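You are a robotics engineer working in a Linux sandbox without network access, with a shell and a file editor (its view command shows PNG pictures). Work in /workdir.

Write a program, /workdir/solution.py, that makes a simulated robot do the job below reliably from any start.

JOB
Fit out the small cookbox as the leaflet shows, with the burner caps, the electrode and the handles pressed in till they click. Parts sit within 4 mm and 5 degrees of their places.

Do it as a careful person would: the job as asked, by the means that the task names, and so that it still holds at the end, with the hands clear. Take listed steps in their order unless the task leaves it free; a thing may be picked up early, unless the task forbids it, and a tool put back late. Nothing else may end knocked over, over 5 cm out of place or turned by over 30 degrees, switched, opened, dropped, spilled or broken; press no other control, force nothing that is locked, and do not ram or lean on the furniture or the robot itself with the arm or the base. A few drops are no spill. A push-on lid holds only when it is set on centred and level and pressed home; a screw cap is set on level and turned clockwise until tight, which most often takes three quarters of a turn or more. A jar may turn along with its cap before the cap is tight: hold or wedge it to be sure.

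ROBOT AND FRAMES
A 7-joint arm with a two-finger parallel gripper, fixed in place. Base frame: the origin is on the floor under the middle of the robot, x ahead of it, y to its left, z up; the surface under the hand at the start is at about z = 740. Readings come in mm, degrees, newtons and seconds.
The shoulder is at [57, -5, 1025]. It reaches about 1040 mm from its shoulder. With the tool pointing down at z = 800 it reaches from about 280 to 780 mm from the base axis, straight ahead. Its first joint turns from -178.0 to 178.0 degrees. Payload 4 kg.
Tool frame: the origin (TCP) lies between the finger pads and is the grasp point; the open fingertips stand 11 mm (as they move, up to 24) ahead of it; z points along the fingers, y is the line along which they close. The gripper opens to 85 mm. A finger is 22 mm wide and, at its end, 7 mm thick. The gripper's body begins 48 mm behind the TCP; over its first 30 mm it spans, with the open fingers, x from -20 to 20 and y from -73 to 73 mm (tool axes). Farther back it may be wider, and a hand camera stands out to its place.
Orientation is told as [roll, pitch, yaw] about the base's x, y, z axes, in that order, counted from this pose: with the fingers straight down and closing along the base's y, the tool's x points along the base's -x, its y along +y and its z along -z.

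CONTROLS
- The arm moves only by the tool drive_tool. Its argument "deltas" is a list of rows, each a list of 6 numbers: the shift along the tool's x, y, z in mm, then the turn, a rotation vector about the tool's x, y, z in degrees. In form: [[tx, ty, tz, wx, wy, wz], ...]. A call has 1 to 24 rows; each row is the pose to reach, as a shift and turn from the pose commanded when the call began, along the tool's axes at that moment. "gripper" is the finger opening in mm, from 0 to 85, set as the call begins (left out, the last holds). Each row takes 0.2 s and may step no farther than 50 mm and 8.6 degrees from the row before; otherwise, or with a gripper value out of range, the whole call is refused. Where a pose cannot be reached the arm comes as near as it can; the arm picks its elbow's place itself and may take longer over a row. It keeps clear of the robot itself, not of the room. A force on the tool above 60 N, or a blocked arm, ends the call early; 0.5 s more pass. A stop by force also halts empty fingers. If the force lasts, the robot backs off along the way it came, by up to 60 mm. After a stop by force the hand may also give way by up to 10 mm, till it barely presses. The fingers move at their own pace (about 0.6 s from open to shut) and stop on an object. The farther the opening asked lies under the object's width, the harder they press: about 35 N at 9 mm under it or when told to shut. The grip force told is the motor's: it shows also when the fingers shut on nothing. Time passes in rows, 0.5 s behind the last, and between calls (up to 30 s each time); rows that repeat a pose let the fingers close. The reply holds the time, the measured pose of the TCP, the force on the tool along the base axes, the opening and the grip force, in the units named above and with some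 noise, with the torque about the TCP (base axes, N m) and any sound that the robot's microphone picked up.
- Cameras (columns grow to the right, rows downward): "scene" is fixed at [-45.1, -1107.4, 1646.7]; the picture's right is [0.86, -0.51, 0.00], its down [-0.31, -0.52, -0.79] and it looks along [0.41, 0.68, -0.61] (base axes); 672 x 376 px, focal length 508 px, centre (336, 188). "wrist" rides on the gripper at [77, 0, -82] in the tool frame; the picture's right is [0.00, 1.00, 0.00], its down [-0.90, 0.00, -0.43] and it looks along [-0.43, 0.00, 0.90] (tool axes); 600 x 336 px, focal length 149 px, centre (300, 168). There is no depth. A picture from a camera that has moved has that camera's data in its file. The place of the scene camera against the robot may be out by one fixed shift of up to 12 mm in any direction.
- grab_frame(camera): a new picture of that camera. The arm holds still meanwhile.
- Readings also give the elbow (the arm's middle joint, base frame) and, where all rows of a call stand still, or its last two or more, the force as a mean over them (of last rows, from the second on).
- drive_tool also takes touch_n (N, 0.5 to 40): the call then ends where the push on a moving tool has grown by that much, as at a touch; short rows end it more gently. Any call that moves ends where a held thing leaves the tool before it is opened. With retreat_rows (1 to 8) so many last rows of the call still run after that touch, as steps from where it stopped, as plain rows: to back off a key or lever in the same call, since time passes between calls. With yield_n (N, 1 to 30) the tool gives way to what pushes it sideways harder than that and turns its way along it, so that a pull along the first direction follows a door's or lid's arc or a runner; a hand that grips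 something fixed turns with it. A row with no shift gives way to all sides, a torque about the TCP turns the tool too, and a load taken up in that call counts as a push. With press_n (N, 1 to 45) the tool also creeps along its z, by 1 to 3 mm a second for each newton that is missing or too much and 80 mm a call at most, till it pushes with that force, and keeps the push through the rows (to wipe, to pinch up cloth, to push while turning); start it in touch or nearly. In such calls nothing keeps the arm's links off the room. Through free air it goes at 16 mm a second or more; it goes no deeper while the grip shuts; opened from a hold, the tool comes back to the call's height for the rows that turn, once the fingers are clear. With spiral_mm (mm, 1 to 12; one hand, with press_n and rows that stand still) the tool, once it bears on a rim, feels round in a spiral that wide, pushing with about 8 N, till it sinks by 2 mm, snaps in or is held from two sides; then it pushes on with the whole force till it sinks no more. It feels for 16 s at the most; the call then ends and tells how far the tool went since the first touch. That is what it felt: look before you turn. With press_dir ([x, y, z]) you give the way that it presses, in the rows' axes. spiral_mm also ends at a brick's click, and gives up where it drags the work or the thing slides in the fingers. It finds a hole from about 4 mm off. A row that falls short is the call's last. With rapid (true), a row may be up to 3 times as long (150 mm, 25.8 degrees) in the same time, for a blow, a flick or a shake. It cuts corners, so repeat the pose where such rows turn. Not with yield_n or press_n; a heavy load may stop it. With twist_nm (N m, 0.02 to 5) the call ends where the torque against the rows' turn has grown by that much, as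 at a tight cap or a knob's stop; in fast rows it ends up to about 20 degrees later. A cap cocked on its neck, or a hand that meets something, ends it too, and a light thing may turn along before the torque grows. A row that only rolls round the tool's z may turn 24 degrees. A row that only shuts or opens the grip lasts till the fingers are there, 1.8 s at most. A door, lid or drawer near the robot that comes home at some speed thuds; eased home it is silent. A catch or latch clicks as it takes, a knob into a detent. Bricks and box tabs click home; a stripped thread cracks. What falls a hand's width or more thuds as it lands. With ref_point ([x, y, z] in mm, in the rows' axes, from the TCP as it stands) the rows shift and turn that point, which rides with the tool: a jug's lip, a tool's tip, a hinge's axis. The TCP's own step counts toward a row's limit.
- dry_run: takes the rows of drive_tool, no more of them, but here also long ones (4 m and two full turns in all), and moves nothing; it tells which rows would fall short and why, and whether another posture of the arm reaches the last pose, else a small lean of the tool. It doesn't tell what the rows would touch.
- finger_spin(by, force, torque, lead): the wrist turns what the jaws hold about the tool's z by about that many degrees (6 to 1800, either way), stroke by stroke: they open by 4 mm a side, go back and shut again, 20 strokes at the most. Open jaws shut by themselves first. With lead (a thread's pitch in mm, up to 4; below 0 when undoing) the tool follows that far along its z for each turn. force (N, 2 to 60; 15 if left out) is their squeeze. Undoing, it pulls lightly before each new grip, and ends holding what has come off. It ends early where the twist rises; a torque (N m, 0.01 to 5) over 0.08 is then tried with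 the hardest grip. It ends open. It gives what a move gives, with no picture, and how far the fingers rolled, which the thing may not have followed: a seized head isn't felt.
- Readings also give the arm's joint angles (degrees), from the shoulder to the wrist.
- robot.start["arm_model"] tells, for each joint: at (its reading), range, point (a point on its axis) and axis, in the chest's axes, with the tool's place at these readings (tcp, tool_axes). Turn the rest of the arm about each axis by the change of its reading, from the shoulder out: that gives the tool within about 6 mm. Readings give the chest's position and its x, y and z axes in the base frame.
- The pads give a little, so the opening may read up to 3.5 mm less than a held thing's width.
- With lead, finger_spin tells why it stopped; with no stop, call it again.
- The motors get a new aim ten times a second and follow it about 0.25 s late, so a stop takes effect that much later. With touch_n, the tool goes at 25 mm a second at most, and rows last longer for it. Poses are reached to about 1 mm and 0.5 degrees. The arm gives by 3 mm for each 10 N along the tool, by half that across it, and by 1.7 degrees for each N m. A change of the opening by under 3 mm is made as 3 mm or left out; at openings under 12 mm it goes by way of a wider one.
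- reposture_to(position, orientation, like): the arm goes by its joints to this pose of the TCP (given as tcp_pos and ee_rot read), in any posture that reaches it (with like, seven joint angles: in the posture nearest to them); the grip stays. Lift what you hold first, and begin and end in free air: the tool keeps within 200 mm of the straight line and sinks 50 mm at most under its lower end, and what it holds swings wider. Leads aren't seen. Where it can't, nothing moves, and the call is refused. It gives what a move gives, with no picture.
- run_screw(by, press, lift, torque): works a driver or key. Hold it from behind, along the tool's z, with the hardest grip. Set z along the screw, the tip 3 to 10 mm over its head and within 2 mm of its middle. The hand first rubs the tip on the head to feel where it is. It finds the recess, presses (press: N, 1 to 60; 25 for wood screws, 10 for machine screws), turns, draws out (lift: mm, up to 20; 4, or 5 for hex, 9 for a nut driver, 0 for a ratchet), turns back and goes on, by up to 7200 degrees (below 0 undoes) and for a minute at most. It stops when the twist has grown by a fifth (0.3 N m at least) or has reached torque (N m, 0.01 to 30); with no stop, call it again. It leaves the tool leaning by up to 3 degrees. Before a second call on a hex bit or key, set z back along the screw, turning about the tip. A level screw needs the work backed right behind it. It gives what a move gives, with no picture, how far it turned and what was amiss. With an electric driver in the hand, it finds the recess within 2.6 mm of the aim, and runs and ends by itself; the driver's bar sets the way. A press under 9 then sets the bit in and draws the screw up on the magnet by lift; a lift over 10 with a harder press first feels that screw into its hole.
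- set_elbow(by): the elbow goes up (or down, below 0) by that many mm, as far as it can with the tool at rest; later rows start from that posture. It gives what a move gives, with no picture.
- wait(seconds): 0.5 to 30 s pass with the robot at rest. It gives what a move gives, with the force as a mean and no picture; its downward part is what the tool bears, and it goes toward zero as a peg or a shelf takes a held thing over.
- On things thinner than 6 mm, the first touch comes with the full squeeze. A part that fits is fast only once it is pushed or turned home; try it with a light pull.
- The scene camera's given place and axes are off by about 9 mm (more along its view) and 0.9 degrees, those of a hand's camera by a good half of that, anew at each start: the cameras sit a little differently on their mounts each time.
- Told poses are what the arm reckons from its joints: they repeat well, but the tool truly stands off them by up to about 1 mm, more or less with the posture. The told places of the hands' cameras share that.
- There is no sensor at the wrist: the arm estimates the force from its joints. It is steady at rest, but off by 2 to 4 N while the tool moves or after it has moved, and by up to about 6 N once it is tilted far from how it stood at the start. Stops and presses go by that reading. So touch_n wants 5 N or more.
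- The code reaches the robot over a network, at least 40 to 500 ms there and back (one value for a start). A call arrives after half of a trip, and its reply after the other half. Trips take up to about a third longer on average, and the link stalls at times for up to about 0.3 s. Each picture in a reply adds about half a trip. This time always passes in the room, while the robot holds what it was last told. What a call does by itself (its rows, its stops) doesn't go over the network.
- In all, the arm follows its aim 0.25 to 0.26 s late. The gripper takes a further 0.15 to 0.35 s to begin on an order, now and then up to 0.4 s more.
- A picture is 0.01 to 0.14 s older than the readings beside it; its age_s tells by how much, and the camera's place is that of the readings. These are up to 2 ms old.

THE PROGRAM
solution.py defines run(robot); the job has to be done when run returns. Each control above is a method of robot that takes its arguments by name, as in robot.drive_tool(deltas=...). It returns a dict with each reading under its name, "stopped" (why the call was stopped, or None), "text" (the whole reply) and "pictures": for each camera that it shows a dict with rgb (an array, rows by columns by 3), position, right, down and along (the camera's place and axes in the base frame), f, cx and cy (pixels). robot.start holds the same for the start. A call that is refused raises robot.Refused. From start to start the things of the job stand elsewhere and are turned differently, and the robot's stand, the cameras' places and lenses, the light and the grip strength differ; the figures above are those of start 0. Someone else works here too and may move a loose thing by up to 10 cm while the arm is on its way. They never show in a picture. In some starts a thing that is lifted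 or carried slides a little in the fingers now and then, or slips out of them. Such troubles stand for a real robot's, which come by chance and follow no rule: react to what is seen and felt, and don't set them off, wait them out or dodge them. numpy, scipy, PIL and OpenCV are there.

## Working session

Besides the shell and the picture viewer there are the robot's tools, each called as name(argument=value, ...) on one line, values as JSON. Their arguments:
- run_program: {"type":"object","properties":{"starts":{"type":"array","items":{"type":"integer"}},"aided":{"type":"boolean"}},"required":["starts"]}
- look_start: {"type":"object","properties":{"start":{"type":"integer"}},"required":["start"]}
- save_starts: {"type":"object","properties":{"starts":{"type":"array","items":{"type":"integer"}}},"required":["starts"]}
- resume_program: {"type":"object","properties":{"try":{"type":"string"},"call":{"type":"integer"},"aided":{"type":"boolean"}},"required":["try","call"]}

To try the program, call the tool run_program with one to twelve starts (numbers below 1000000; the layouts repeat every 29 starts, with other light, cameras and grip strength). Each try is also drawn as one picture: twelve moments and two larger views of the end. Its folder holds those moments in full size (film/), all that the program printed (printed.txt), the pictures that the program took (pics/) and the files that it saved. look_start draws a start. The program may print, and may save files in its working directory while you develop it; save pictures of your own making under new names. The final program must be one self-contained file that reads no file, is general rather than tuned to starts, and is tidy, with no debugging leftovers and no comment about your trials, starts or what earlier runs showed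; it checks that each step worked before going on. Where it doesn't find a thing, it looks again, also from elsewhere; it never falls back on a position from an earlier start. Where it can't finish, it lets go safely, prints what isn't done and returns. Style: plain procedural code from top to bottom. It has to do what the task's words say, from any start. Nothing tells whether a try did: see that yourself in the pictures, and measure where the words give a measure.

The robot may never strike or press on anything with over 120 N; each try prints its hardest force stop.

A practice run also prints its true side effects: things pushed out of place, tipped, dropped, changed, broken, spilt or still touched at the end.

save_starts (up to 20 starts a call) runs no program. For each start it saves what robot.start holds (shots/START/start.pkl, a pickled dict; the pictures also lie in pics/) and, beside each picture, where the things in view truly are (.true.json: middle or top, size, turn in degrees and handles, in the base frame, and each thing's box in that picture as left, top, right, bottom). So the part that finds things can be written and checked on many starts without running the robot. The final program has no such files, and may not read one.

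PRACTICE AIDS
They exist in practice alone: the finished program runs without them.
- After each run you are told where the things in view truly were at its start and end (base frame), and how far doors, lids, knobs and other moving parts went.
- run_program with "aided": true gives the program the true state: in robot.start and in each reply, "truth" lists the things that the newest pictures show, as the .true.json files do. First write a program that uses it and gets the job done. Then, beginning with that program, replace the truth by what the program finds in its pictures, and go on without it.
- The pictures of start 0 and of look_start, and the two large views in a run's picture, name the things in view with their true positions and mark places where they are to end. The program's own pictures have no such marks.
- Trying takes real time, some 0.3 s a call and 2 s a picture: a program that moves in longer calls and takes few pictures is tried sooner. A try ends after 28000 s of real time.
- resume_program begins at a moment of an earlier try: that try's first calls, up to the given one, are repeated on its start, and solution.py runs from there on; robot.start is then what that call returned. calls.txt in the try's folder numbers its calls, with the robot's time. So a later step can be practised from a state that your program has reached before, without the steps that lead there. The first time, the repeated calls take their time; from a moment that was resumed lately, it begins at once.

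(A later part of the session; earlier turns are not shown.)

```bash
cd /workdir && cat src/f_plan.py
```

```text
# ---------------------------------------------------------------- keeping clear

MARGINS = np.float32([0, 1, 2, 4, 6, 10, 16, 25])


def map_heights(*left_out):
    """Maps how high things stand on the table, by the mm, once for each margin around them."""
    heights = np.float32(np.where(S.tall > 0, S.tall, -99)).repeat(CELL, 0).repeat(CELL, 1)
    for thing in [S.box, *without(S.things, left_out)]:
        pose = shift(*-PLAN[0, 0]) @ inv(S.frame) @ thing.pose
        for solid, planes in zip(thing.shape.solids, thing.shape.planes):
            corners = np.clip(apply(pose, solid)[:, :2], 0, np.subtract(heights.shape, 2)).astype(int)
            (x0, y0), (x1, y1) = corners.min(0), corners.max(0) + 2
            cells = np.moveaxis(np.mgrid[x0:x1, y0:y1, :1][..., 0], 0, -1)
            enter, leave = crossing(planes, apply(inv(pose), cells), pose[2, :3])
            heights[x0:x1, y0:y1] = np.maximum(heights[x0:x1, y0:y1], np.where(enter < leave, leave, -99))
    layers = [heights]
    for step in np.diff(MARGINS):
        layers.append(cv2.dilate(layers[-1], disc(int(step))))
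    S.heights = np.reshape(layers, (len(layers), -1))


def clearance(poses, points, footing=0):
    """The room that is left around some points, at each pose; footing adds to their room over the table."""
    x, y, z = np.moveaxis(apply(shift(*-PLAN[0, 0]) @ inv(S.frame) @ np.asarray(poses), points), -1, 0)
    rows, columns = np.multiply(PLAN.shape[:2], CELL)
    cells = np.clip(x + 0.5, 0, rows - 1).astype(int) * columns + np.clip(y + 0.5, 0, columns - 1).astype(int)
    room = np.where(z < 0.3, -1, np.minimum(z + footing, MARGINS[-1]))
    near = z < S.heights[-1, cells] + MARGINS[-1]
    room[near] = np.minimum(room[near], np.minimum(z[near] - S.heights[:, cells[near]], MARGINS[:, None]).max(0))
    return room.min(-1)


def on_table(pose, points):
    return sample(S.top, on_plan(pose, points), cv2.INTER_NEAREST).all()


def moving_skin(gap):
    """Points on the hand and on what it holds, in the tool frame."""
    skin = hand_shape(round(gap)).skin
    return np.r_[skin, apply(S.in_hand, S.held.shape.skin)] if S.held else skin


def within_reach(pose):
    """The pose moved level, toward the shoulder or away from it, as far as the arm's length demands."""
    wrist = apply(pose, [0, 0, -HAND]) - S.shoulder
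    limits = np.sqrt(np.maximum(np.square([256, 723]) - wrist[2] ** 2, 0))
    return shift(*unit(wrist[:2]) * np.clip(norm(wrist[:2]), *limits) - wrist[:2]) @ pose


def route(start, goal, skin):
    """The lowest way up, across and down to a goal that keeps clear of everything, or None."""
    least = min(4, *clearance([start, goal], skin)) - 0.1
    for height in np.arange(min(start[2, 3], goal[2, 3]), S.frame[2, 3] + 400, 15):
        up, over = (shift(z=max(0, height - pose[2, 3])) @ pose for pose in (start, goal))
        rise, cross, sink = ([within_reach(pose) for pose in poses]
                             for poses in (line(start, up, 25), [up, *swing(up, over)], line(over, goal, 25)))
        if (clearance(cross[len(cross) // 2], skin) >= 16 and clearance(cross, skin).min() >= 16
                and clearance(rise + sink, skin).min() >= least):
            poses = [start]
            for pose in rise + cross + sink + [goal]:
                poses += line(poses[-1], pose) if abs(pose - poses[-1]).max() > 1e-3 else []
            return poses[1:]
    return None


def unflip_wrist():
    """Brings the arm back to its usual posture, high over the table."""
    angle = bearing(S.tool[:3, 3])[0]
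    high = shift(*S.shoulder) @ turn(z=angle) @ shift(380) @ turn(z=180) @ DOWN
    move(within_reach(shift(z=high[2, 3] - S.aim[2, 3]) @ S.aim))
    try:
        read(S.robot.reposture_to(position=high[:3, 3].tolist(), orientation=[0, 0, float(wrapped(angle + 180))],
                                  like=[float(angle), 15, 0, 90, 0, 75, 0]))
    except S.robot.Refused:
        print("The wrist could not be turned back.")


def travel(goal, gap=None):
    """Goes to a pose in free air, setting the fingers on the way. True if it got there with all that it held."""
    fingers = {} if gap is None else {"gripper": float(gap)}
    for _ in range(3):
        if S.reply["joint angles"][5] < -20:
            unflip_wrist()
        poses = route(S.aim, goal, moving_skin(S.gap) if gap is None else np.r_[moving_skin(S.gap), moving_skin(gap)])
        if poses is None or dropped():
            return False
        if drive(poses or [goal], **fingers):
            return not dropped()
    return False


def dropped():
    return S.held is not None and S.gap < max(S.held_gap - 4, S.held_gap / 3)


def way_out(tool, skin, slant=True):
    """Poses that lead up from a tight spot into free air; with slant, they begin along the finger pads."""
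    closing = tool[:3, 1]
    first = unit([0, 0, 1] - closing * closing[2]) if slant else np.array([0, 0, 1])
    poses = [shift(*first * rise) @ tool for rise in (0, 1.5, 3, 5, 7, 10, 14, 18)]
    while len(poses) < 45 and clearance(poses[-1], skin) < 7:
        poses.append(shift(z=5) @ poses[-1])
    return poses


# ---------------------------------------------------------------- choosing grips and moves

# Ways to take hold of a part: the frame in which the fingers come down and close along y, the width
# there, how deep they go, the places along x, the steepest pitch, and a handicap.
HOLDS = {
    "burner": [(shift(-10) @ turn(x=roll), 17.5, depth, (-30, -15, 0, 15, 35), 45, handicap)
               for roll in range(0, 360, 10) for depth, handicap in ((7.5, 0), (4, 2))],
    "cap": [(turn(z=yaw) @ turn(y=tip) @ shift(x), 16, 5.5, (0,), 58, abs(x) / 2)
            for yaw in range(0, 180, 15) for tip in (0, 180) for x in (-5, 0, 5)]
    + [(turn(z=yaw) @ turn(x=90) @ turn(z=across), width, 5, (0,), 20, 0)
       for yaw in range(0, 360, 15) for across, width in ((0, 17.5), (90, 16))],
    "tube": [(turn(x=90 * k), 12 + 2 * (k % 2), 5 - k % 2, range(-48, 49, 16), 58, 0) for k in range(4)],
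    "electrode": [(turn(z=yaw) @ shift(x), 14, 6.5, (0,), 58, abs(x) / 2) for yaw in range(0, 180, 15) for x in (-6, 0, 6)]
    + [(turn(z=yaw) @ turn(y=90), 14, 4.5, (-6, 0, 8), 20, 0) for yaw in range(0, 360, 15)],
    "tent": [(shift(), 44, 11.6, range(-60, 61, 15), 20, 0), (shift(), 44, 11.6, (-15, 0, 15), 45, 3),
             (turn(x=180), 44, 2, range(-45, 46, 15), 20, 0)]
    + [(shift(0, s * 19.1, -4.5) @ turn(x=-s * 148), 6.4, 11, (-20, 0, 20), 45, 1) for s in (1, -1)],
    "grate": [(shift(y=y), 30.6, 3.7, range(-30, 31, 15), 10, abs(y) / 15) for y in (-25.6, 0, 25.6)],
    "handle": [(shift(), 20, -6.7, range(-30, 31, 15), 58, 0), (shift(), 20, -9.5, (0,), 0, 5),
               (turn(x=180), 20, 12, range(-30, 31, 15), 58, 0)]
    + [(turn(x=roll), 34, 8, range(-20, 21, 10), 58, 0) for roll in (90, -90)]}

# The same for sliding a part over the table: by a bar of a grate, else with the fingertips pressed on it.
SLIDES = {
    "tube": [(turn(z=90), 40, -7, (-8, 0, 8), 20, 0)],
    "tent": [(shift(x, s * 13, 8.8) @ turn(x=s * lean) @ shift(y=s * 6.5) @ turn(z=90), 60, 4.5, (0,), 0, (lean + abs(x)) / 18)
             for s in (1, -1) for x in (-15, 0, 15) for lean in (0, 12, 24, 36)],
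    "grate": [(shift(y=y) @ turn(x=roll), 5, 3 - abs(roll) / 5, range(-80, 81, 20), 32, (roll / 10) ** 2)
              for y in 25.6 * np.arange(-2.5, 3) for roll in (-16, -8, 0, 8, 16)],
    "handle": [(shift(z=5.5) @ turn(x=roll) @ turn(z=90), 40, -10, (-8, 0, 8), 20, 0) for roll in (90, -90)]}

# How else a part may be put down to be taken anew, besides the way in which it belongs.
PERCHES = {
    "burner": [shift(z=13) @ turn(x=roll) for roll in (0, 20, -20)] + [shift(z=82.5) @ turn(y=-90)],
    "cap": [shift(z=-2) @ ON_SIDE @ turn(z=spin) for spin in range(0, 360, 90)],
    "tube": [shift(z=58.5) @ turn(y=pitch) for pitch in (90, -90)],
    "tent": [shift(z=97) @ turn(y=pitch) for pitch in (90, -90)],
    "handle": [shift(z=45) @ turn(y=pitch) for pitch in (90, -90)]}


@cache
def grips(kind, sliding=False):
    """All grips on a kind of part: the tool's pose in the part's frame, the width and a cost."""
    rows = []
    for frame, width, depth, places, steepest, handicap in (SLIDES if sliding else HOLDS)[kind]:
        for x, flip, pitch in product(places, (0, 180), (0, 10, -10, 20, -20, 32, -32, 45, -45, 58, -58)):
            if abs(pitch) <= steepest:
                corner = 11 * abs(np.sin(np.radians(pitch))) + 4.5 * np.cos(np.radians(pitch))
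                tool = frame @ shift(x, 0, corner - depth) @ turn(z=flip) @ turn(y=pitch) @ DOWN
                rows.append((tool @ shift(z=4.5 - fingertip(width)), width,
                             handicap + (x / (60 if sliding else 30)) ** 2 + abs(pitch) / 18))
    return SimpleNamespace(**dict(zip(("tools", "widths", "costs"), map(np.array, zip(*rows)))))


def opening(tool, width, plays=(6, 3)):
    """How cramped the open hand is at a pose, as a cost, and the opening that suits it."""
    best = np.inf, width + 2 * plays[-1]
    for play in plays:
        skin = hand_shape(round(width + 2 * play)).skin
        room = clearance(tool, skin, np.maximum(skin[:, 2] + 15, 0))
        if room >= 1:
            best = min(best, (5 / room - 5 / MARGINS[-1] + (plays[0] - play) / 4, width + 2 * play))
        if room > 6:
            break
    return best


def hand_costs(tools, widths, costs, best_only=False, plays=(6, 3)):
    """Adds to each cost what it takes to have the hand at that pose; best_only skips those that can't win."""
    lean = np.degrees(np.arccos(np.clip(-tools[:, 2, 2], -1, 1)))
    costs = np.where(lean < 62, costs + arm_cost(tools) + (lean / 40) ** 2, np.inf)
    totals = np.full(len(costs), np.inf)
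    for k in np.argsort(costs):
        if costs[k] >= (totals.min() if best_only else np.inf):
            break
        totals[k] = costs[k] + opening(tools[k], widths[k], plays)[0]
    return totals


def best_poses(kind, poses, costs):
    """For each grip, the least cost of having a part at one of these poses, and that pose."""
    table = np.array([hand_costs(pose @ grips(kind).tools, grips(kind).widths, cost) for pose, cost in zip(poses, costs)])
    return table.min(0), np.array(poses)[table.argmin(0)]


def takes(part):
    """What each grip on a part costs, and the tool's pose for it. Light bars roll into line with a hand that leans."""
    rolls = (0, 10, -10, 20, -20) if part.kind in ("tube", "handle") and part.pose[2, 2] > 0.9 else (0,)
    pivot, rise = (12, 0) if part.kind == "handle" else (3, 0.22)
    poses = [part.pose @ shift(z=pivot + rise * abs(roll)) @ turn(x=roll) @ shift(z=-pivot) for roll in rolls]
    costs, poses = best_poses(part.kind, poses, [grips(part.kind).costs + abs(roll) / 7 for roll in rolls])
    tools = poses @ grips(part.kind).tools
    return costs + misgivings(tools), tools


def misgivings(tools):
    """An extra cost for tool poses like those that have gone wrong."""
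    return sum(3 * np.exp(-norm((tools - failed) / [0.4, 0.4, 0.4, 25], axis=(1, 2)) ** 2) for failed in S.failed)


def open_seats(kind):
    taken = [thing.seat[:3, 3] for thing in S.things if thing.kind == kind and thing.seat is not None]
    return [seat for seat in LEAFLET[kind][0] if all(norm(seat[:3, 3] - place) > 10 for place in taken)]


def seatings(kind):
    """What it costs to put a part in an open seat with each grip, and the part's pose there."""
    poses = [S.box.pose @ seat @ turn(z=yaw) for seat in open_seats(kind) for yaw in range(0, 360, LEAFLET[kind][1])]
    short = shift(z=4 if kind == "handle" else 0)
    usable = np.where(-grips(kind).tools[:, 2, 2] > (0.9 if kind in ("cap", "electrode") else 0.6), 0, np.inf)
    costs, poses = best_poses(kind, short @ poses, [usable + misgivings(pose @ grips(kind).tools) for pose in poses])
    return costs - min(costs.min(), 99), inv(short) @ poses


def free_spots(part, avoid=None):
    """Roomy spots on the table within easy reach, the best first."""
    free = S.top & (S.heights[1].reshape(len(PLAN) * CELL, -1)[::CELL, ::CELL] < 0)
    places = apply(S.frame, PLAN)
    if avoid:
        free &= norm(places - avoid.pose[:3, 3], axis=2) > avoid.shape.radius + 70
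    room = np.minimum(CELL * cv2.distanceTransform(free, cv2.DIST_L2, 5), part.shape.radius + 50)
    value = room - (bearing(places)[1] - 480) ** 2 / 1200 - norm(places - part.pose[:3, 3], axis=2) / 25
    spots = []
    for _ in range(8):
        place = places[np.unravel_index(np.where(room > 15, value, -np.inf).argmax(), value.shape)]
        value[norm(places - place, axis=2) < 60] = -np.inf
        spots.append(place)
    return spots


def resting_poses(part, spot, rests):
    """The poses in which a part fits on the table at a spot, with a cost for each."""
    for rest, yaw in product(rests, range(0, 360, 30)):
        pose = shift(*spot) @ turn(z=yaw + lean_and_yaw(S.frame)[1]) @ rest
        room = clearance(shift(z=2) @ pose, part.shape.skin, 25)
        if room >= 6 and on_table(pose, part.shape.corners):
            yield pose, 10 / room + (rest is not rests[0])


def make_plan(cost, part, grip, tool, goal, purpose):
    """A move: with the tool at that pose, take the part by this grip to the goal, to seat, lay or slide it."""
    table = grips(part.kind, purpose == "slide")
    return SimpleNamespace(cost=cost, part=part, grip=table.tools[grip], width=table.widths[grip], tool=tool, goal=goal,
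                           purpose=purpose)


def cost_from(kind, pose, seat_costs):
    """What it costs to take a part from some pose to its seat."""
    return hand_costs(pose @ grips(kind).tools, grips(kind).widths, grips(kind).costs + seat_costs, True).min()


def plans_to_lay(part, seat_costs, avoid=None):
    """Moves that put a part down so that it can go to its seat next, or else comes nearer to upright."""
    table, (costs, tools), plans = grips(part.kind), takes(part), []
    upright, *others = KINDS[part.kind].rests
    rests = [upright, *PERCHES.get(part.kind, ()), *sorted(others, key=lambda rest: rest[2, :3] @ part.pose[2, :3])[-1:]]
    for rank, spot in enumerate(free_spots(part, avoid) if costs.min() < np.inf else ()):
        for pose, cost in resting_poses(part, spot, rests):
            totals = hand_costs(shift(z=1) @ pose @ table.tools, table.widths, costs + cost + rank / 4, True)
            if totals.min() < np.inf:
                onward = 0 if avoid else cost_from(part.kind, pose, seat_costs)
                if pose[2, 2] > part.pose[2, 2] - 0.1:
                    onward = min(onward, 60 - 20 * pose[2, 2] + 20 * abs(pose[2, 1]))
                plans.append(make_plan(totals.min() + onward + 2, part, totals.argmin(), tools[totals.argmin()], pose, "lay"))
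        if rank > 0 and any(plan.cost < 25 for plan in plans):
            break
    return plans


def plans_to_slide(part, seat_costs):
    """Moves that slide a part over the table to where it can be taken."""
    if part.kind not in SLIDES or in_box(part.pose):
        return []
    table, plays, plans = grips(part.kind, True), (4,) if part.kind == "grate" else (0,), []
    tools = part.pose @ table.tools
    costs = hand_costs(tools, table.widths, table.costs + misgivings(tools), plays=plays)
    least = min(clearance(shift(z=2) @ part.pose, part.shape.skin, 25), 6)
    if cost_from(part.kind, part.pose, 0) > 6:
        seat_costs = np.minimum(seat_costs, 12)
    for angle in range(0, 360, 20):
        way = (S.frame @ turn(z=angle))[:3, 0]
        behind = (part.pose[:3, 3] - apply(tools, [0, 0, 20])) @ part.pose[:3, 1] * (way @ part.pose[:3, 1]) > 9
        pushes = np.where(behind | (part.kind != "tent"), costs, np.inf)
        for length in (7, 14, 22, 32, 45, 60, 80, 100, 120, 140, 160, 180) if pushes.min() < np.inf else ():
            step = shift(*way * length)
            room = clearance(shift(z=2) @ step @ part.pose, part.shape.skin, 25)
            if room < least or not on_table(step @ part.pose, ring(0, 0, part.shape.radius / 5, 0)):
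                break
            onward = cost_from(part.kind, step @ part.pose, seat_costs)
            totals = hand_costs(step @ tools, table.widths, pushes + 2 * onward, True, plays)
            cost = totals.min() / 2 + 4 + length / 100 + 4 / max(room, 1)
            plans.append(make_plan(cost, part, totals.argmin(), tools[totals.argmin()], step @ part.pose, "slide"))
    return plans


def loose(kind=None):
    return [thing for thing in S.things if thing.seat is None and thing.kind in ([kind] if kind else LEAFLET)]


def next_move(kind):
    """The best move toward seating one more part of a kind, or None. What lies loose in the cookbox goes first."""
    plans = [SimpleNamespace(cost=np.inf)]
    parts = [part for part in loose(kind) if in_box(part.pose)] or loose(kind)
    if not parts:
        return None
    map_heights(*parts)
    seat_costs, seats = seatings(kind)
    for part in parts:
        map_heights(part)
        costs, tools = takes(part)
        grip = (costs + seat_costs).argmin()
        plans.append(make_plan(costs[grip] + seat_costs[grip], part, grip, tools[grip], seats[grip], "seat"))
    for part in parts:
        if min(plan.cost for plan in plans) > 7:
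            map_heights(part)
            plans += plans_to_lay(part, seat_costs) + plans_to_slide(part, seat_costs)
    for part in parts:
        for other in without(loose(), [part]):
            if min(plan.cost for plan in plans) == np.inf and apart(part, other) < 40:
                map_heights(other)
                plans += plans_to_lay(other, None, part)
    best = min(plans, key=lambda plan: plan.cost)
    return best if best.cost < np.inf else None
```

```bash
cd /workdir && cat src/g_look.py src/h_act.py
```

```text
# ---------------------------------------------------------------- looking around

def viewpoint(target, distance, spin=0, out=0, side=0):
    """The tool pose that has the camera at a distance from a target, leaning outward and sideways."""
    facing = turn(z=bearing(target)[0]) @ turn(side, -out) @ turn(z=180 + spin) @ DOWN
    return shift(*target) @ facing @ shift(*-S.camera[:3, 3]) @ shift(0.1 * distance, 0, -distance)


def photos(poses, gap):
    """Pictures from those of the poses that the hand gets to."""
    map_heights()
    return [photo() for pose in poses if travel(within_reach(pose), gap)]


def learn_table_colour(views, points):
    colours = [sample(view.rgb, project(view, points))[in_sight(view, points, [shell()])] for view in views]
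    S.table_colour = np.percentile(np.concatenate(colours), 65, axis=0)


def spot_box(views):
    """Sets the cookbox roughly where the views show it, with its front toward the robot."""
    colours, seen = overhead(views, 85)
    room = seen & (bearing(apply(S.frame, PLAN))[1] > 330)
    for spot, yaw in product(best_matches(tints(colours)["grey"].mean(0), seen, room, SHELL, shift(), 2), (0, 90, 180, 270)):
        box = make_thing("box", spot @ turn(z=yaw))
        if box.pose[:2, 0] @ (box.pose[:2, 3] - S.shoulder[:2]) > 0:
            scan(box, views, around(box.pose, x=(42, 6), y=(42, 6), yaw=(12, 3)))
            scan(box, views, around(box.pose, x=(8, 2), y=(8, 2), yaw=(3, 1)))
            box.score = fit(box, views, (10, 10, 0.01, 0.001, 0.001, 3))
            S.box = box if box.score > S.box.score else S.box
    return S.box.score > 0


def find_box(attempt):
    """Finds the cookbox from high up, then measures it and the camera's mount from all sides."""
    S.box = make_thing("box", shift(z=-1000))
    table = S.frame[2, 3]
    angles = np.sign(bearing(S.tool[:3, 3])[0] + 0.01) * np.array([45, 15, -15, -45]) * (1 + 0.3 * attempt)
    targets = [apply(shift(*S.shoulder[:2], table) @ turn(z=angle), [560 + 40 * attempt, 0, 0]) for angle in angles]
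    high = photos([viewpoint(target, 420, out=18 + 6 * attempt) for target in targets], 85)
    if not high:
        return False
    learn_table_colour(high, np.concatenate([target + PLAN[160:260:8, 290:390:8].reshape(-1, 3) for target in targets]))
    if not spot_box(high):
        return False
    sides = (270, 0, 0, 0), (220, 70, 0, 15), (210, 150, 0, 0), (220, 0, 25, 0), (210, -150, 0, 0), (220, -70, 0, -15)
    views = photos([viewpoint(apply(S.box.pose, [0, 0, 50]), *side) @ shift(12) for side in sides], 85)
    if len(views) < 3:
        return False
    beside = [(x, y, 0) for x, y in product(range(-200, 100, 10), range(-450, 450, 10)) if abs(y) > 200]
    learn_table_colour(high + views, apply(S.box.pose, beside))
    calibrate_on_fingers(high + views)
    for view in views:
        mask_hand(view)
    scan(S.box, views, around(S.box.pose, x=(18, 3), y=(18, 3), yaw=(6, 1.5)))
    scan(S.box, views, around(S.box.pose, x=(7.5, 1.5), y=(7.5, 1.5), yaw=(2.8, 0.7)), outline=False)
    S.box.score = fit(S.box, views, (20, 20, 3, 0.001, 0.001, 5), (3, 2, 2, 1.5, 1.5), trust=0.3)
    return views if S.box.score > 0.2 else None


def survey(jitter=0):
    """Pictures of the whole table around the cookbox, from spots that differ by some jitter each time."""
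    poses = []
    for x, y in ((-190, 0), (-180, -230), (-170, -440), (90, -440), (60, -250),
                 (60, 250), (110, 440), (-170, 480), (-200, 340), (-180, 180)):
        target = apply(S.frame, [x, y, 0] + jitter * S.random.uniform(-1, 1, 3) * [1, 1, 0])
        reach = bearing(target)[1]
        poses.append(viewpoint(target, 245, out=np.clip((reach - 660) / 8, 0, 28) + np.clip((reach - 310) / 4, -20, 0)))
    return photos(poses, 0)


def look_into_box():
    """Pictures of the cookbox, each time from the same four places, even after it has been moved."""
    for _ in range(2):
        views = photos([S.box.pose @ shift(0, y, 60) @ turn(y=-out) @ turn(z=180) @ DOWN @ shift(-50, 0, -135)
                        for out, y in ((22, -85), (-8, -85), (-8, 85), (22, 85))], 0)
        if check_box(views) or not check_box(views, 110):
            break
    for view in views:
        view.box = S.box.pose
    return views


def look_at(thing, count=3):
    """Close pictures of a thing, each from another side."""
    map_heights()
    target, near = thing.pose[:3, 3], 135 + 0.35 * thing.shape.radius
    poses = np.array([viewpoint(target, distance, spin, out) @ shift(ahead * distance, side * distance)
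                      for distance, spin, out, (ahead, side) in product(
                          (near, 1.25 * near, 1.7 * near), range(-135, 136, 45), (-25, 0, 20, 40),
                          ((0, -0.45), (0, 0.45), (0.2, 0), (-0.15, 0)))])
    poses = poses[arm_cost(poses) < 2]
    poses = poses[clearance(poses, hand_shape(0).skin[::2]) >= 25]
    worth = np.array([view_worth(thing, SimpleNamespace(**{**vars(S.blank), "told": pose @ S.camera})) for pose in poses])
    views = []
    while len(views) < count and worth.any():
        effort = arm_cost(poses) + norm(rotvec(poses @ inv(S.aim)), axis=1) / 90
        best = (worth * np.exp(-0.12 * effort + 0.02 * S.random.normal(size=len(worth)))).argmax()
        if travel(poses[best], 0):
            views.append(photo())
        ways = unit((poses @ S.camera)[:, :3, 3] - target)
        worth *= np.minimum(norm(ways - ways[best], axis=1) / 0.65, 1)
        worth[worth < 0.03] = 0
    return views


def check_box(views, leeway=0):
    """Refits the cookbox, and what is seated in it, to close views. False if they don't show it within some leeway."""
    box = make_thing("box", S.box.pose)
    others = [thing for thing in S.things if thing.seat is not None and not leeway] + ([S.held] if S.held else [])
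    if leeway:
        scan(box, views, around(box.pose, x=(leeway, 4), y=(leeway, 4), yaw=(8, 2)))
        scan(box, views, around(box.pose, x=(9, 1.5), y=(9, 1.5), yaw=(2.8, 0.7)), outline=False)
    box.score = fit(box, views, (1.5, 1.5, 0.05, 0.001, 0.001, 0.5), (3, 2, 1.5), others)
    if box.score < 0.17:
        return False
    S.box = box
    for thing in S.things:
        thing.pose = thing.pose if thing.seat is None else S.box.pose @ thing.seat
    return True


def note_if_seated(part):
    """Counts a part that needs no click as fitted, if it has been seen in an open seat."""
    for seat, yaw in product(open_seats(part.kind), range(0, 360, LEAFLET[part.kind][1])):
        place = seat @ turn(z=yaw)
        miss = between(shift(), inv(S.box.pose @ place) @ part.pose) * [1, 1, 1.2, 0.15 if part.kind == "burner" else 0.7, 1, 1]
        if part.kind not in CLICKING and part.score > 0.7 and norm(miss[:3]) < 2.8 and norm(miss[3:]) < 3:
            part.seat, part.pose = place, S.box.pose @ place


def missing(kind):
    return sum(thing.kind == kind and thing.score > 0.7 for thing in S.things) < KINDS[kind].count


def inspect(part):
    """Looks closely at where a part should be, and gives the loose parts of its kind that are seen there."""
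    views, place, unsure = look_at(part), part.pose[:3, 3], 0 < part.score < 1
    if len(views) < 2:
        return [part]
    if not in_box(part.pose):
        update_things(views)
    seen = [thing for thing in loose(part.kind) if norm(thing.pose[:2, 3] - place[:2]) < 35]
    for thing in seen:
        study(thing, views)
    if all(thing.score < 0.9 for thing in seen) and (seen or missing(part.kind)):
        S.things = without(S.things, seen)
        if not in_box(part.pose):
            seen.append(hunt(part.kind, views, [np.clip(tints(view.rgb)[KINDS[part.kind].colour], 0, 1) for view in views], place))
        seen = [thing for thing in [best_of(seen or [part])] if thing.score > 0.55]
        S.mistaken += [part] if unsure and not seen else []
        for thing in seen:
            study(thing, views)
    for thing in seen:
        note_if_seated(thing)
    return [thing for thing in seen if norm(thing.pose[:2, 3] - place[:2]) < 35]


def search_box(kind):
    """Looks for a part that has come into the cookbox, or against it, since its last pictures."""
    views, cues = [], []
    for view, before in product(look_into_box(), S.box_views):
        if norm(between(inv(view.box) @ view.tool, inv(before.box) @ before.tool)) < 25:
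            views.append(view)
            cues.append(changes(view, before))
    if len(views) > 1:
        part = hunt(kind, views, cues, S.box.pose[:3, 3])
        if part.score > 0.7:
            study(part, views)


def search(kind, place):
    """Looks for a part that is gone: around the place where it was last, in the cookbox and all over the table."""
    near = norm(place[:2] - S.box.pose[:2, 3]) < 190 + SHAPES[kind].radius
    if near:
        search_box(kind)
    if missing(kind) and not in_box(shift(*place)):
        S.things.append(make_thing(kind, shift(*place[:2], S.frame[2, 3] + 15)))
        inspect(S.things[-1])
    if missing(kind):
        update_things(survey(50))
    if missing(kind) and not near:
        search_box(kind)


# ---------------------------------------------------------------- handling parts

def home_in(goal):
    """Corrects the small error that a move leaves."""
    for _ in range(3):
        move(goal)
        miss = between(goal, S.aim)
        if norm(miss[:3]) < 0.35 and norm(miss[3:]) < 0.2:
            break


def feel(poses, beyond=0):
    """Runs gently through the poses, and on down by some mm, till the hand touches something. True if it did."""
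    goal = poses[-1]
    poses = poses + (line(goal, shift(z=-beyond) @ goal, 1.5) if beyond else [])
    if drive(poses, touch_n=6) or dropped():
        return False
    if S.tool[2, 3] - goal[2, 3] < 3:
        return True
    return not drive([pose for pose in poses if pose[2, 3] < S.tool[2, 3]], touch_n=7)


def let_go(width):
    """Opens the fingers, notes where the part was left, and draws the hand up into free air."""
    part, S.held = S.held, None
    gap = opening(S.tool, width)[1]
    set_gap(gap)
    part.pose = S.tool @ S.in_hand
    S.things.append(part)
    map_heights()
    poses = way_out(S.aim, moving_skin(gap))
    drive(poses[3::4] + poses[-1:])


def reach_for(plan, plays):
    """Brings the open hand over a part and checks that it still lies there. Gives the way down, or None."""
    part = plan.part
    map_heights(part)
    gap = opening(plan.tool, plan.width, plays)[1]
    map_heights()
    poses = way_out(plan.tool, moving_skin(gap))[::-1]
    if not travel(within_reach(poses[0]), gap):
        return None
    home_in(within_reach(poses[0]))
    seen, others = make_thing(part.kind, part.pose), neighbours(part)
    views = [photo()]
    seen.score = fit(seen, views, (0.6, 0.6, 0.01, 0.01, 0.01, 0.6), (2, 1.5), others) / KINDS[part.kind].sure
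    if seen.score < 0.3 * min(part.score, 1.2) and view_worth(part, views[0]) > 0.2:
        return None
    return [shift(*seen.pose[:3, 3] - part.pose[:3, 3]) @ pose for pose in poses]


def pick(plan):
    """Takes a part up as planned. True if it is in the hand."""
    poses = reach_for(plan, (6, 3))
    if poses is None:
        return False
    gap, goal = S.gap, poses[-1]
    if feel(poses):
        move(shift(z=1.5) @ S.aim)
    short = S.tool[2, 3] - goal[2, 3]
    if short < 4:
        set_gap(max(0, plan.width - 14))
        if abs(S.gap - plan.width) < 3.5:
            step = between(inv(plan.grip), inv(shift(z=short) @ plan.tool) @ plan.part.pose)
            S.held, S.held_gap, S.in_hand = plan.part, S.gap, nudged(inv(plan.grip), step * [1, 0, 1, 0, 1, 0])
            S.things = without(S.things, [plan.part])
            look_in_hand(False)
            map_heights()
            drive([within_reach(shift(z=rise) @ S.aim) for rise in (3, 10, 22)])
            return not dropped()
        set_gap(gap)
    drive([pose for pose in poses[::-1] if pose[2, 3] > S.tool[2, 3]][::2])
    return False


def slide(plan):
    """Slides a part over the table as planned."""
    poses = reach_for(plan, (4,) if plan.part.kind == "grate" else (0,))
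    if poses is None:
        return False
    gap, goal = S.gap, poses[-1]
    touched = feel(poses, 0 if plan.part.kind == "grate" else 8)
    arrived = abs(S.tool[2, 3] - goal[2, 3]) < 6
    if arrived:
        if touched:
            move(shift(z=-1) @ S.aim)
        if plan.part.kind == "grate":
            set_gap(0)
        arrived = move(shift(*plan.goal[:3, 3] - plan.part.pose[:3, 3]) @ S.aim, 5, touch_n=18)
        plan.part.pose = shift(*S.tool[:2, 3] - goal[:2, 3]) @ plan.part.pose
        set_gap(gap)
    map_heights()
    drive([within_reach(pose) for pose in way_out(S.aim, moving_skin(gap))[3::2]])
    return arrived


def look_in_hand(carried=True):
    """Measures how the part sits in the fingers, where it may have slid or swung if carried. Gives the picture."""
    views, part = [photo()], S.held
    part.pose = S.tool @ S.in_hand
    moved, axes = make_thing(part.kind, part.pose), turn(*-lean_and_yaw(S.tool @ DOWN)[0]) @ S.tool
    spread = (0.4, 0.1, 1.5, 0.1, 1, 0.1) if carried else (1, 0.1, 0.3, 0.1, 0.4, 0.1)
    part.score = fit(part, views, spread, axes=axes)
    if carried:
        scan(moved, views, around(moved.pose, axes, z=(10, 1), pitch=(18, 1.5)))
        moved.score = fit(moved, views, (1, 0.1, 1.5, 0.1, 2, 0.1), axes=axes)
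        if moved.score > 1.15 * part.score:
            part.pose, part.score = moved.pose, moved.score
    S.in_hand = inv(S.tool) @ part.pose
    return views


def carry(goal):
    """Carries the held part to just over a goal, and gives the tool's way down to it, or None."""
    poses = way_out(goal @ inv(S.in_hand), moving_skin(S.gap), slant=False)[::-1]
    if not travel(within_reach(poses[0])):
        return None
    home_in(within_reach(poses[0]))
    return poses


def lay(plan):
    """Puts the held part down on the table."""
    poses = carry(plan.goal)
    if poses:
        look_in_hand()
        poses = carry(plan.goal)
    if poses:
        feel(poses, 5)
        let_go(plan.width)
    return bool(poses)


def press(**options):
    """Presses straight down. True if something clicked."""
    drive([S.aim] * 10, press_n=30, press_dir=(-S.aim[2, :3]).tolist(), **options)
    S.aim, S.doubt = S.tool, 9 * POSE_NOISE
    move(shift(z=0.28 * max(S.reply["ft_force"][2], 0)) @ S.aim)
    S.aim, S.doubt = S.tool, 4 * POSE_NOISE
    return "snap" in S.heard


def press_handle(part):
    """Presses a handle home with the shut fingers. True if it clicked."""
    tools = np.array([part.pose @ shift(z=17) @ turn(z=yaw) @ turn(y=pitch) @ DOWN @ shift(z=-fingertip(0))
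                      for yaw, pitch in product(range(0, 360, 90), (0, 10, -10))])
    tool = tools[(arm_cost(tools) + 60 * (1 + tools[:, 2, 2])).argmin()]
    if not travel(shift(z=14) @ tool, 0):
        return False
    feel(line(S.aim, tool, 2.5), 6)
    clicked = press()
    move(shift(z=25) @ S.aim)
    return clicked


def seat(plan):
    """Puts the held part in its seat, trying a little to each side where it meets an edge. True if it sits there."""
    part, place, offset = plan.part, inv(S.box.pose) @ plan.goal, (0, 0)
    for attempt, guess in enumerate([(0, 0), (-1.3, 0), (1.3, 0), (0, 1.3), (0, -1.3)]):
        if not carry(S.box.pose @ place) or not check_box(look_in_hand()):
            return False
        tipped = (inv(S.box.pose) @ part.pose)[0, 2] * part.shape.radius     # a long part tips away from the edge that it met
        offset = (offset[0] + 2 * np.sign(tipped), 0) if attempt and abs(tipped) > 3 else guess
        goal = S.box.pose @ shift(*offset, CLICKING.get(part.kind, 0)) @ place
        poses = carry(goal)
        if poses is None:
            return False
        S.heard = ""
        feel(poses, 0 if part.kind == "handle" else 5)
        if dropped():
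            return False
        high = (S.tool @ S.in_hand)[2, 3] - goal[2, 3]
        done = high < (3 if attempt < 2 else 4.4)
        if part.kind in ("cap", "electrode"):
            done = press() if done else attempt > 0 and high < 12 and (press(spiral_mm=3) or press())
        if done:
            let_go(plan.width)
            return confirm(part, place)
        move(shift(z=15) @ S.aim, 8)
    return False


def confirm(part, place):
    """Makes sure of a part that was left in a seat, by its click or else by pictures. True if it sits there."""
    if part.kind in ("cap", "electrode") or (part.kind == "handle" and (press_handle(part) or press_handle(part))):
        part.seat, part.pose, part.score = place, S.box.pose @ place, 1
    views = look_into_box()
    if part.seat is None:
        S.things = without(S.things, [part])
        seen = [refit(make_thing(part.kind, S.box.pose @ place), views, 1, 1), polished(part.kind, part.pose, views)]
        seen = seen[int(realign(seen[1], views, 3).score > 1.12 * seen[0].score)]
        part.pose, part.score = seen.pose, seen.score
        note_if_seated(part)
        S.things.append(part)
    if part.seat is not None:
        S.box_views = views
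    elif part.score < 1:
        S.things = without(S.things, [part])
        search(part.kind, part.pose[:3, 3])
    return part.seat is not None


def put_aside():
    """Lays down what the hand holds, as it is held, on a free spot of the table."""
    part = S.held
    part.pose = S.tool @ S.in_hand
    map_heights()
    level = turn(*rotvec(part.pose))
    rest = shift(z=-apply(level, part.shape.corners)[:, 2].min()) @ level
    for spot in free_spots(part):
        poses = np.array([pose for pose, _ in resting_poses(part, spot, [rest])]).reshape(-1, 4, 4)
        costs = hand_costs(shift(z=4) @ poses @ inv(S.in_hand), [S.held_gap] * len(poses), 0, True)
        if dropped() or (np.isfinite(costs).any() and lay(SimpleNamespace(goal=poses[costs.argmin()], width=S.held_gap))):
            return
    feel(line(S.aim, shift(z=S.frame[2, 3] - S.aim[2, 3]) @ S.aim, 4))
    let_go(S.held_gap)


def carry_out(plan):
    """Makes a move, and ends with an empty hand. A part that slips out on the way is looked for at once."""
    S.failed.append(plan.tool)
    if plan.purpose == "slide":
        slide(plan)
    elif pick(plan) and not (seat if plan.purpose == "seat" else lay)(plan) and S.held and not dropped():
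        S.failed.append(plan.goal @ plan.grip)
        put_aside()
        if not S.held:
            look_into_box()
    if S.held:
        place = (S.tool @ S.in_hand)[:3, 3]
        let_go(S.held_gap)
        S.things, S.mistaken = without(S.things, [plan.part]), []
        search(plan.part.kind, place)


def fit_all(kind):
    """Seats all parts of a kind, looking at each closely before every move. True if that worked."""
    checked, searches = [], 0
    for _ in range(24 + 6 * KINDS[kind].count):
        plan = next_move(kind)
        if plan is None:
            searches += 1
            checked = [thing for part in loose(kind) for thing in inspect(part)]
            if not loose(kind) and open_seats(kind):
                search(kind, S.box.pose[:3, 3])
        elif without([plan.part], checked):
            checked += inspect(plan.part)
        else:
            checked = []
            carry_out(plan)
        if not open_seats(kind) or searches > 5:
            break
    return not open_seats(kind)


def run(robot):
    S.robot, S.heard, S.held, S.random = robot, "", None, np.random.default_rng(0)
    S.shoulder = np.array([60, 0, 1025.0])
    read(robot.start)
    S.camera, S.mount = inv(S.tool) @ make_view(robot.start["pictures"]["wrist"]).told, np.eye(4)
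    S.frame, S.tall = shift(480, 0, 740), np.zeros(PLAN.shape[:2])
    S.things, S.failed, S.mistaken = [], [], []
    views = find_box(0) or find_box(1) or find_box(2)
    if not views:
        print("Nothing is done: the cookbox was not found.")
        return
    S.frame = S.box.pose
    S.box_views = look_into_box()
    views += survey()
    S.blank = views[-1]
    map_table(views)
    update_things(views)
    for kind in LEAFLET:
        if not fit_all(kind):
            break
    map_heights()
    travel(viewpoint(apply(S.frame, [-120, 0, 0]), 340), 40)
    left = [f"{len(open_seats(kind))} x {kind}" for kind in LEAFLET if open_seats(kind)]
    print("Not fitted: " + ", ".join(left) if left else "The cookbox is fitted out.")
```

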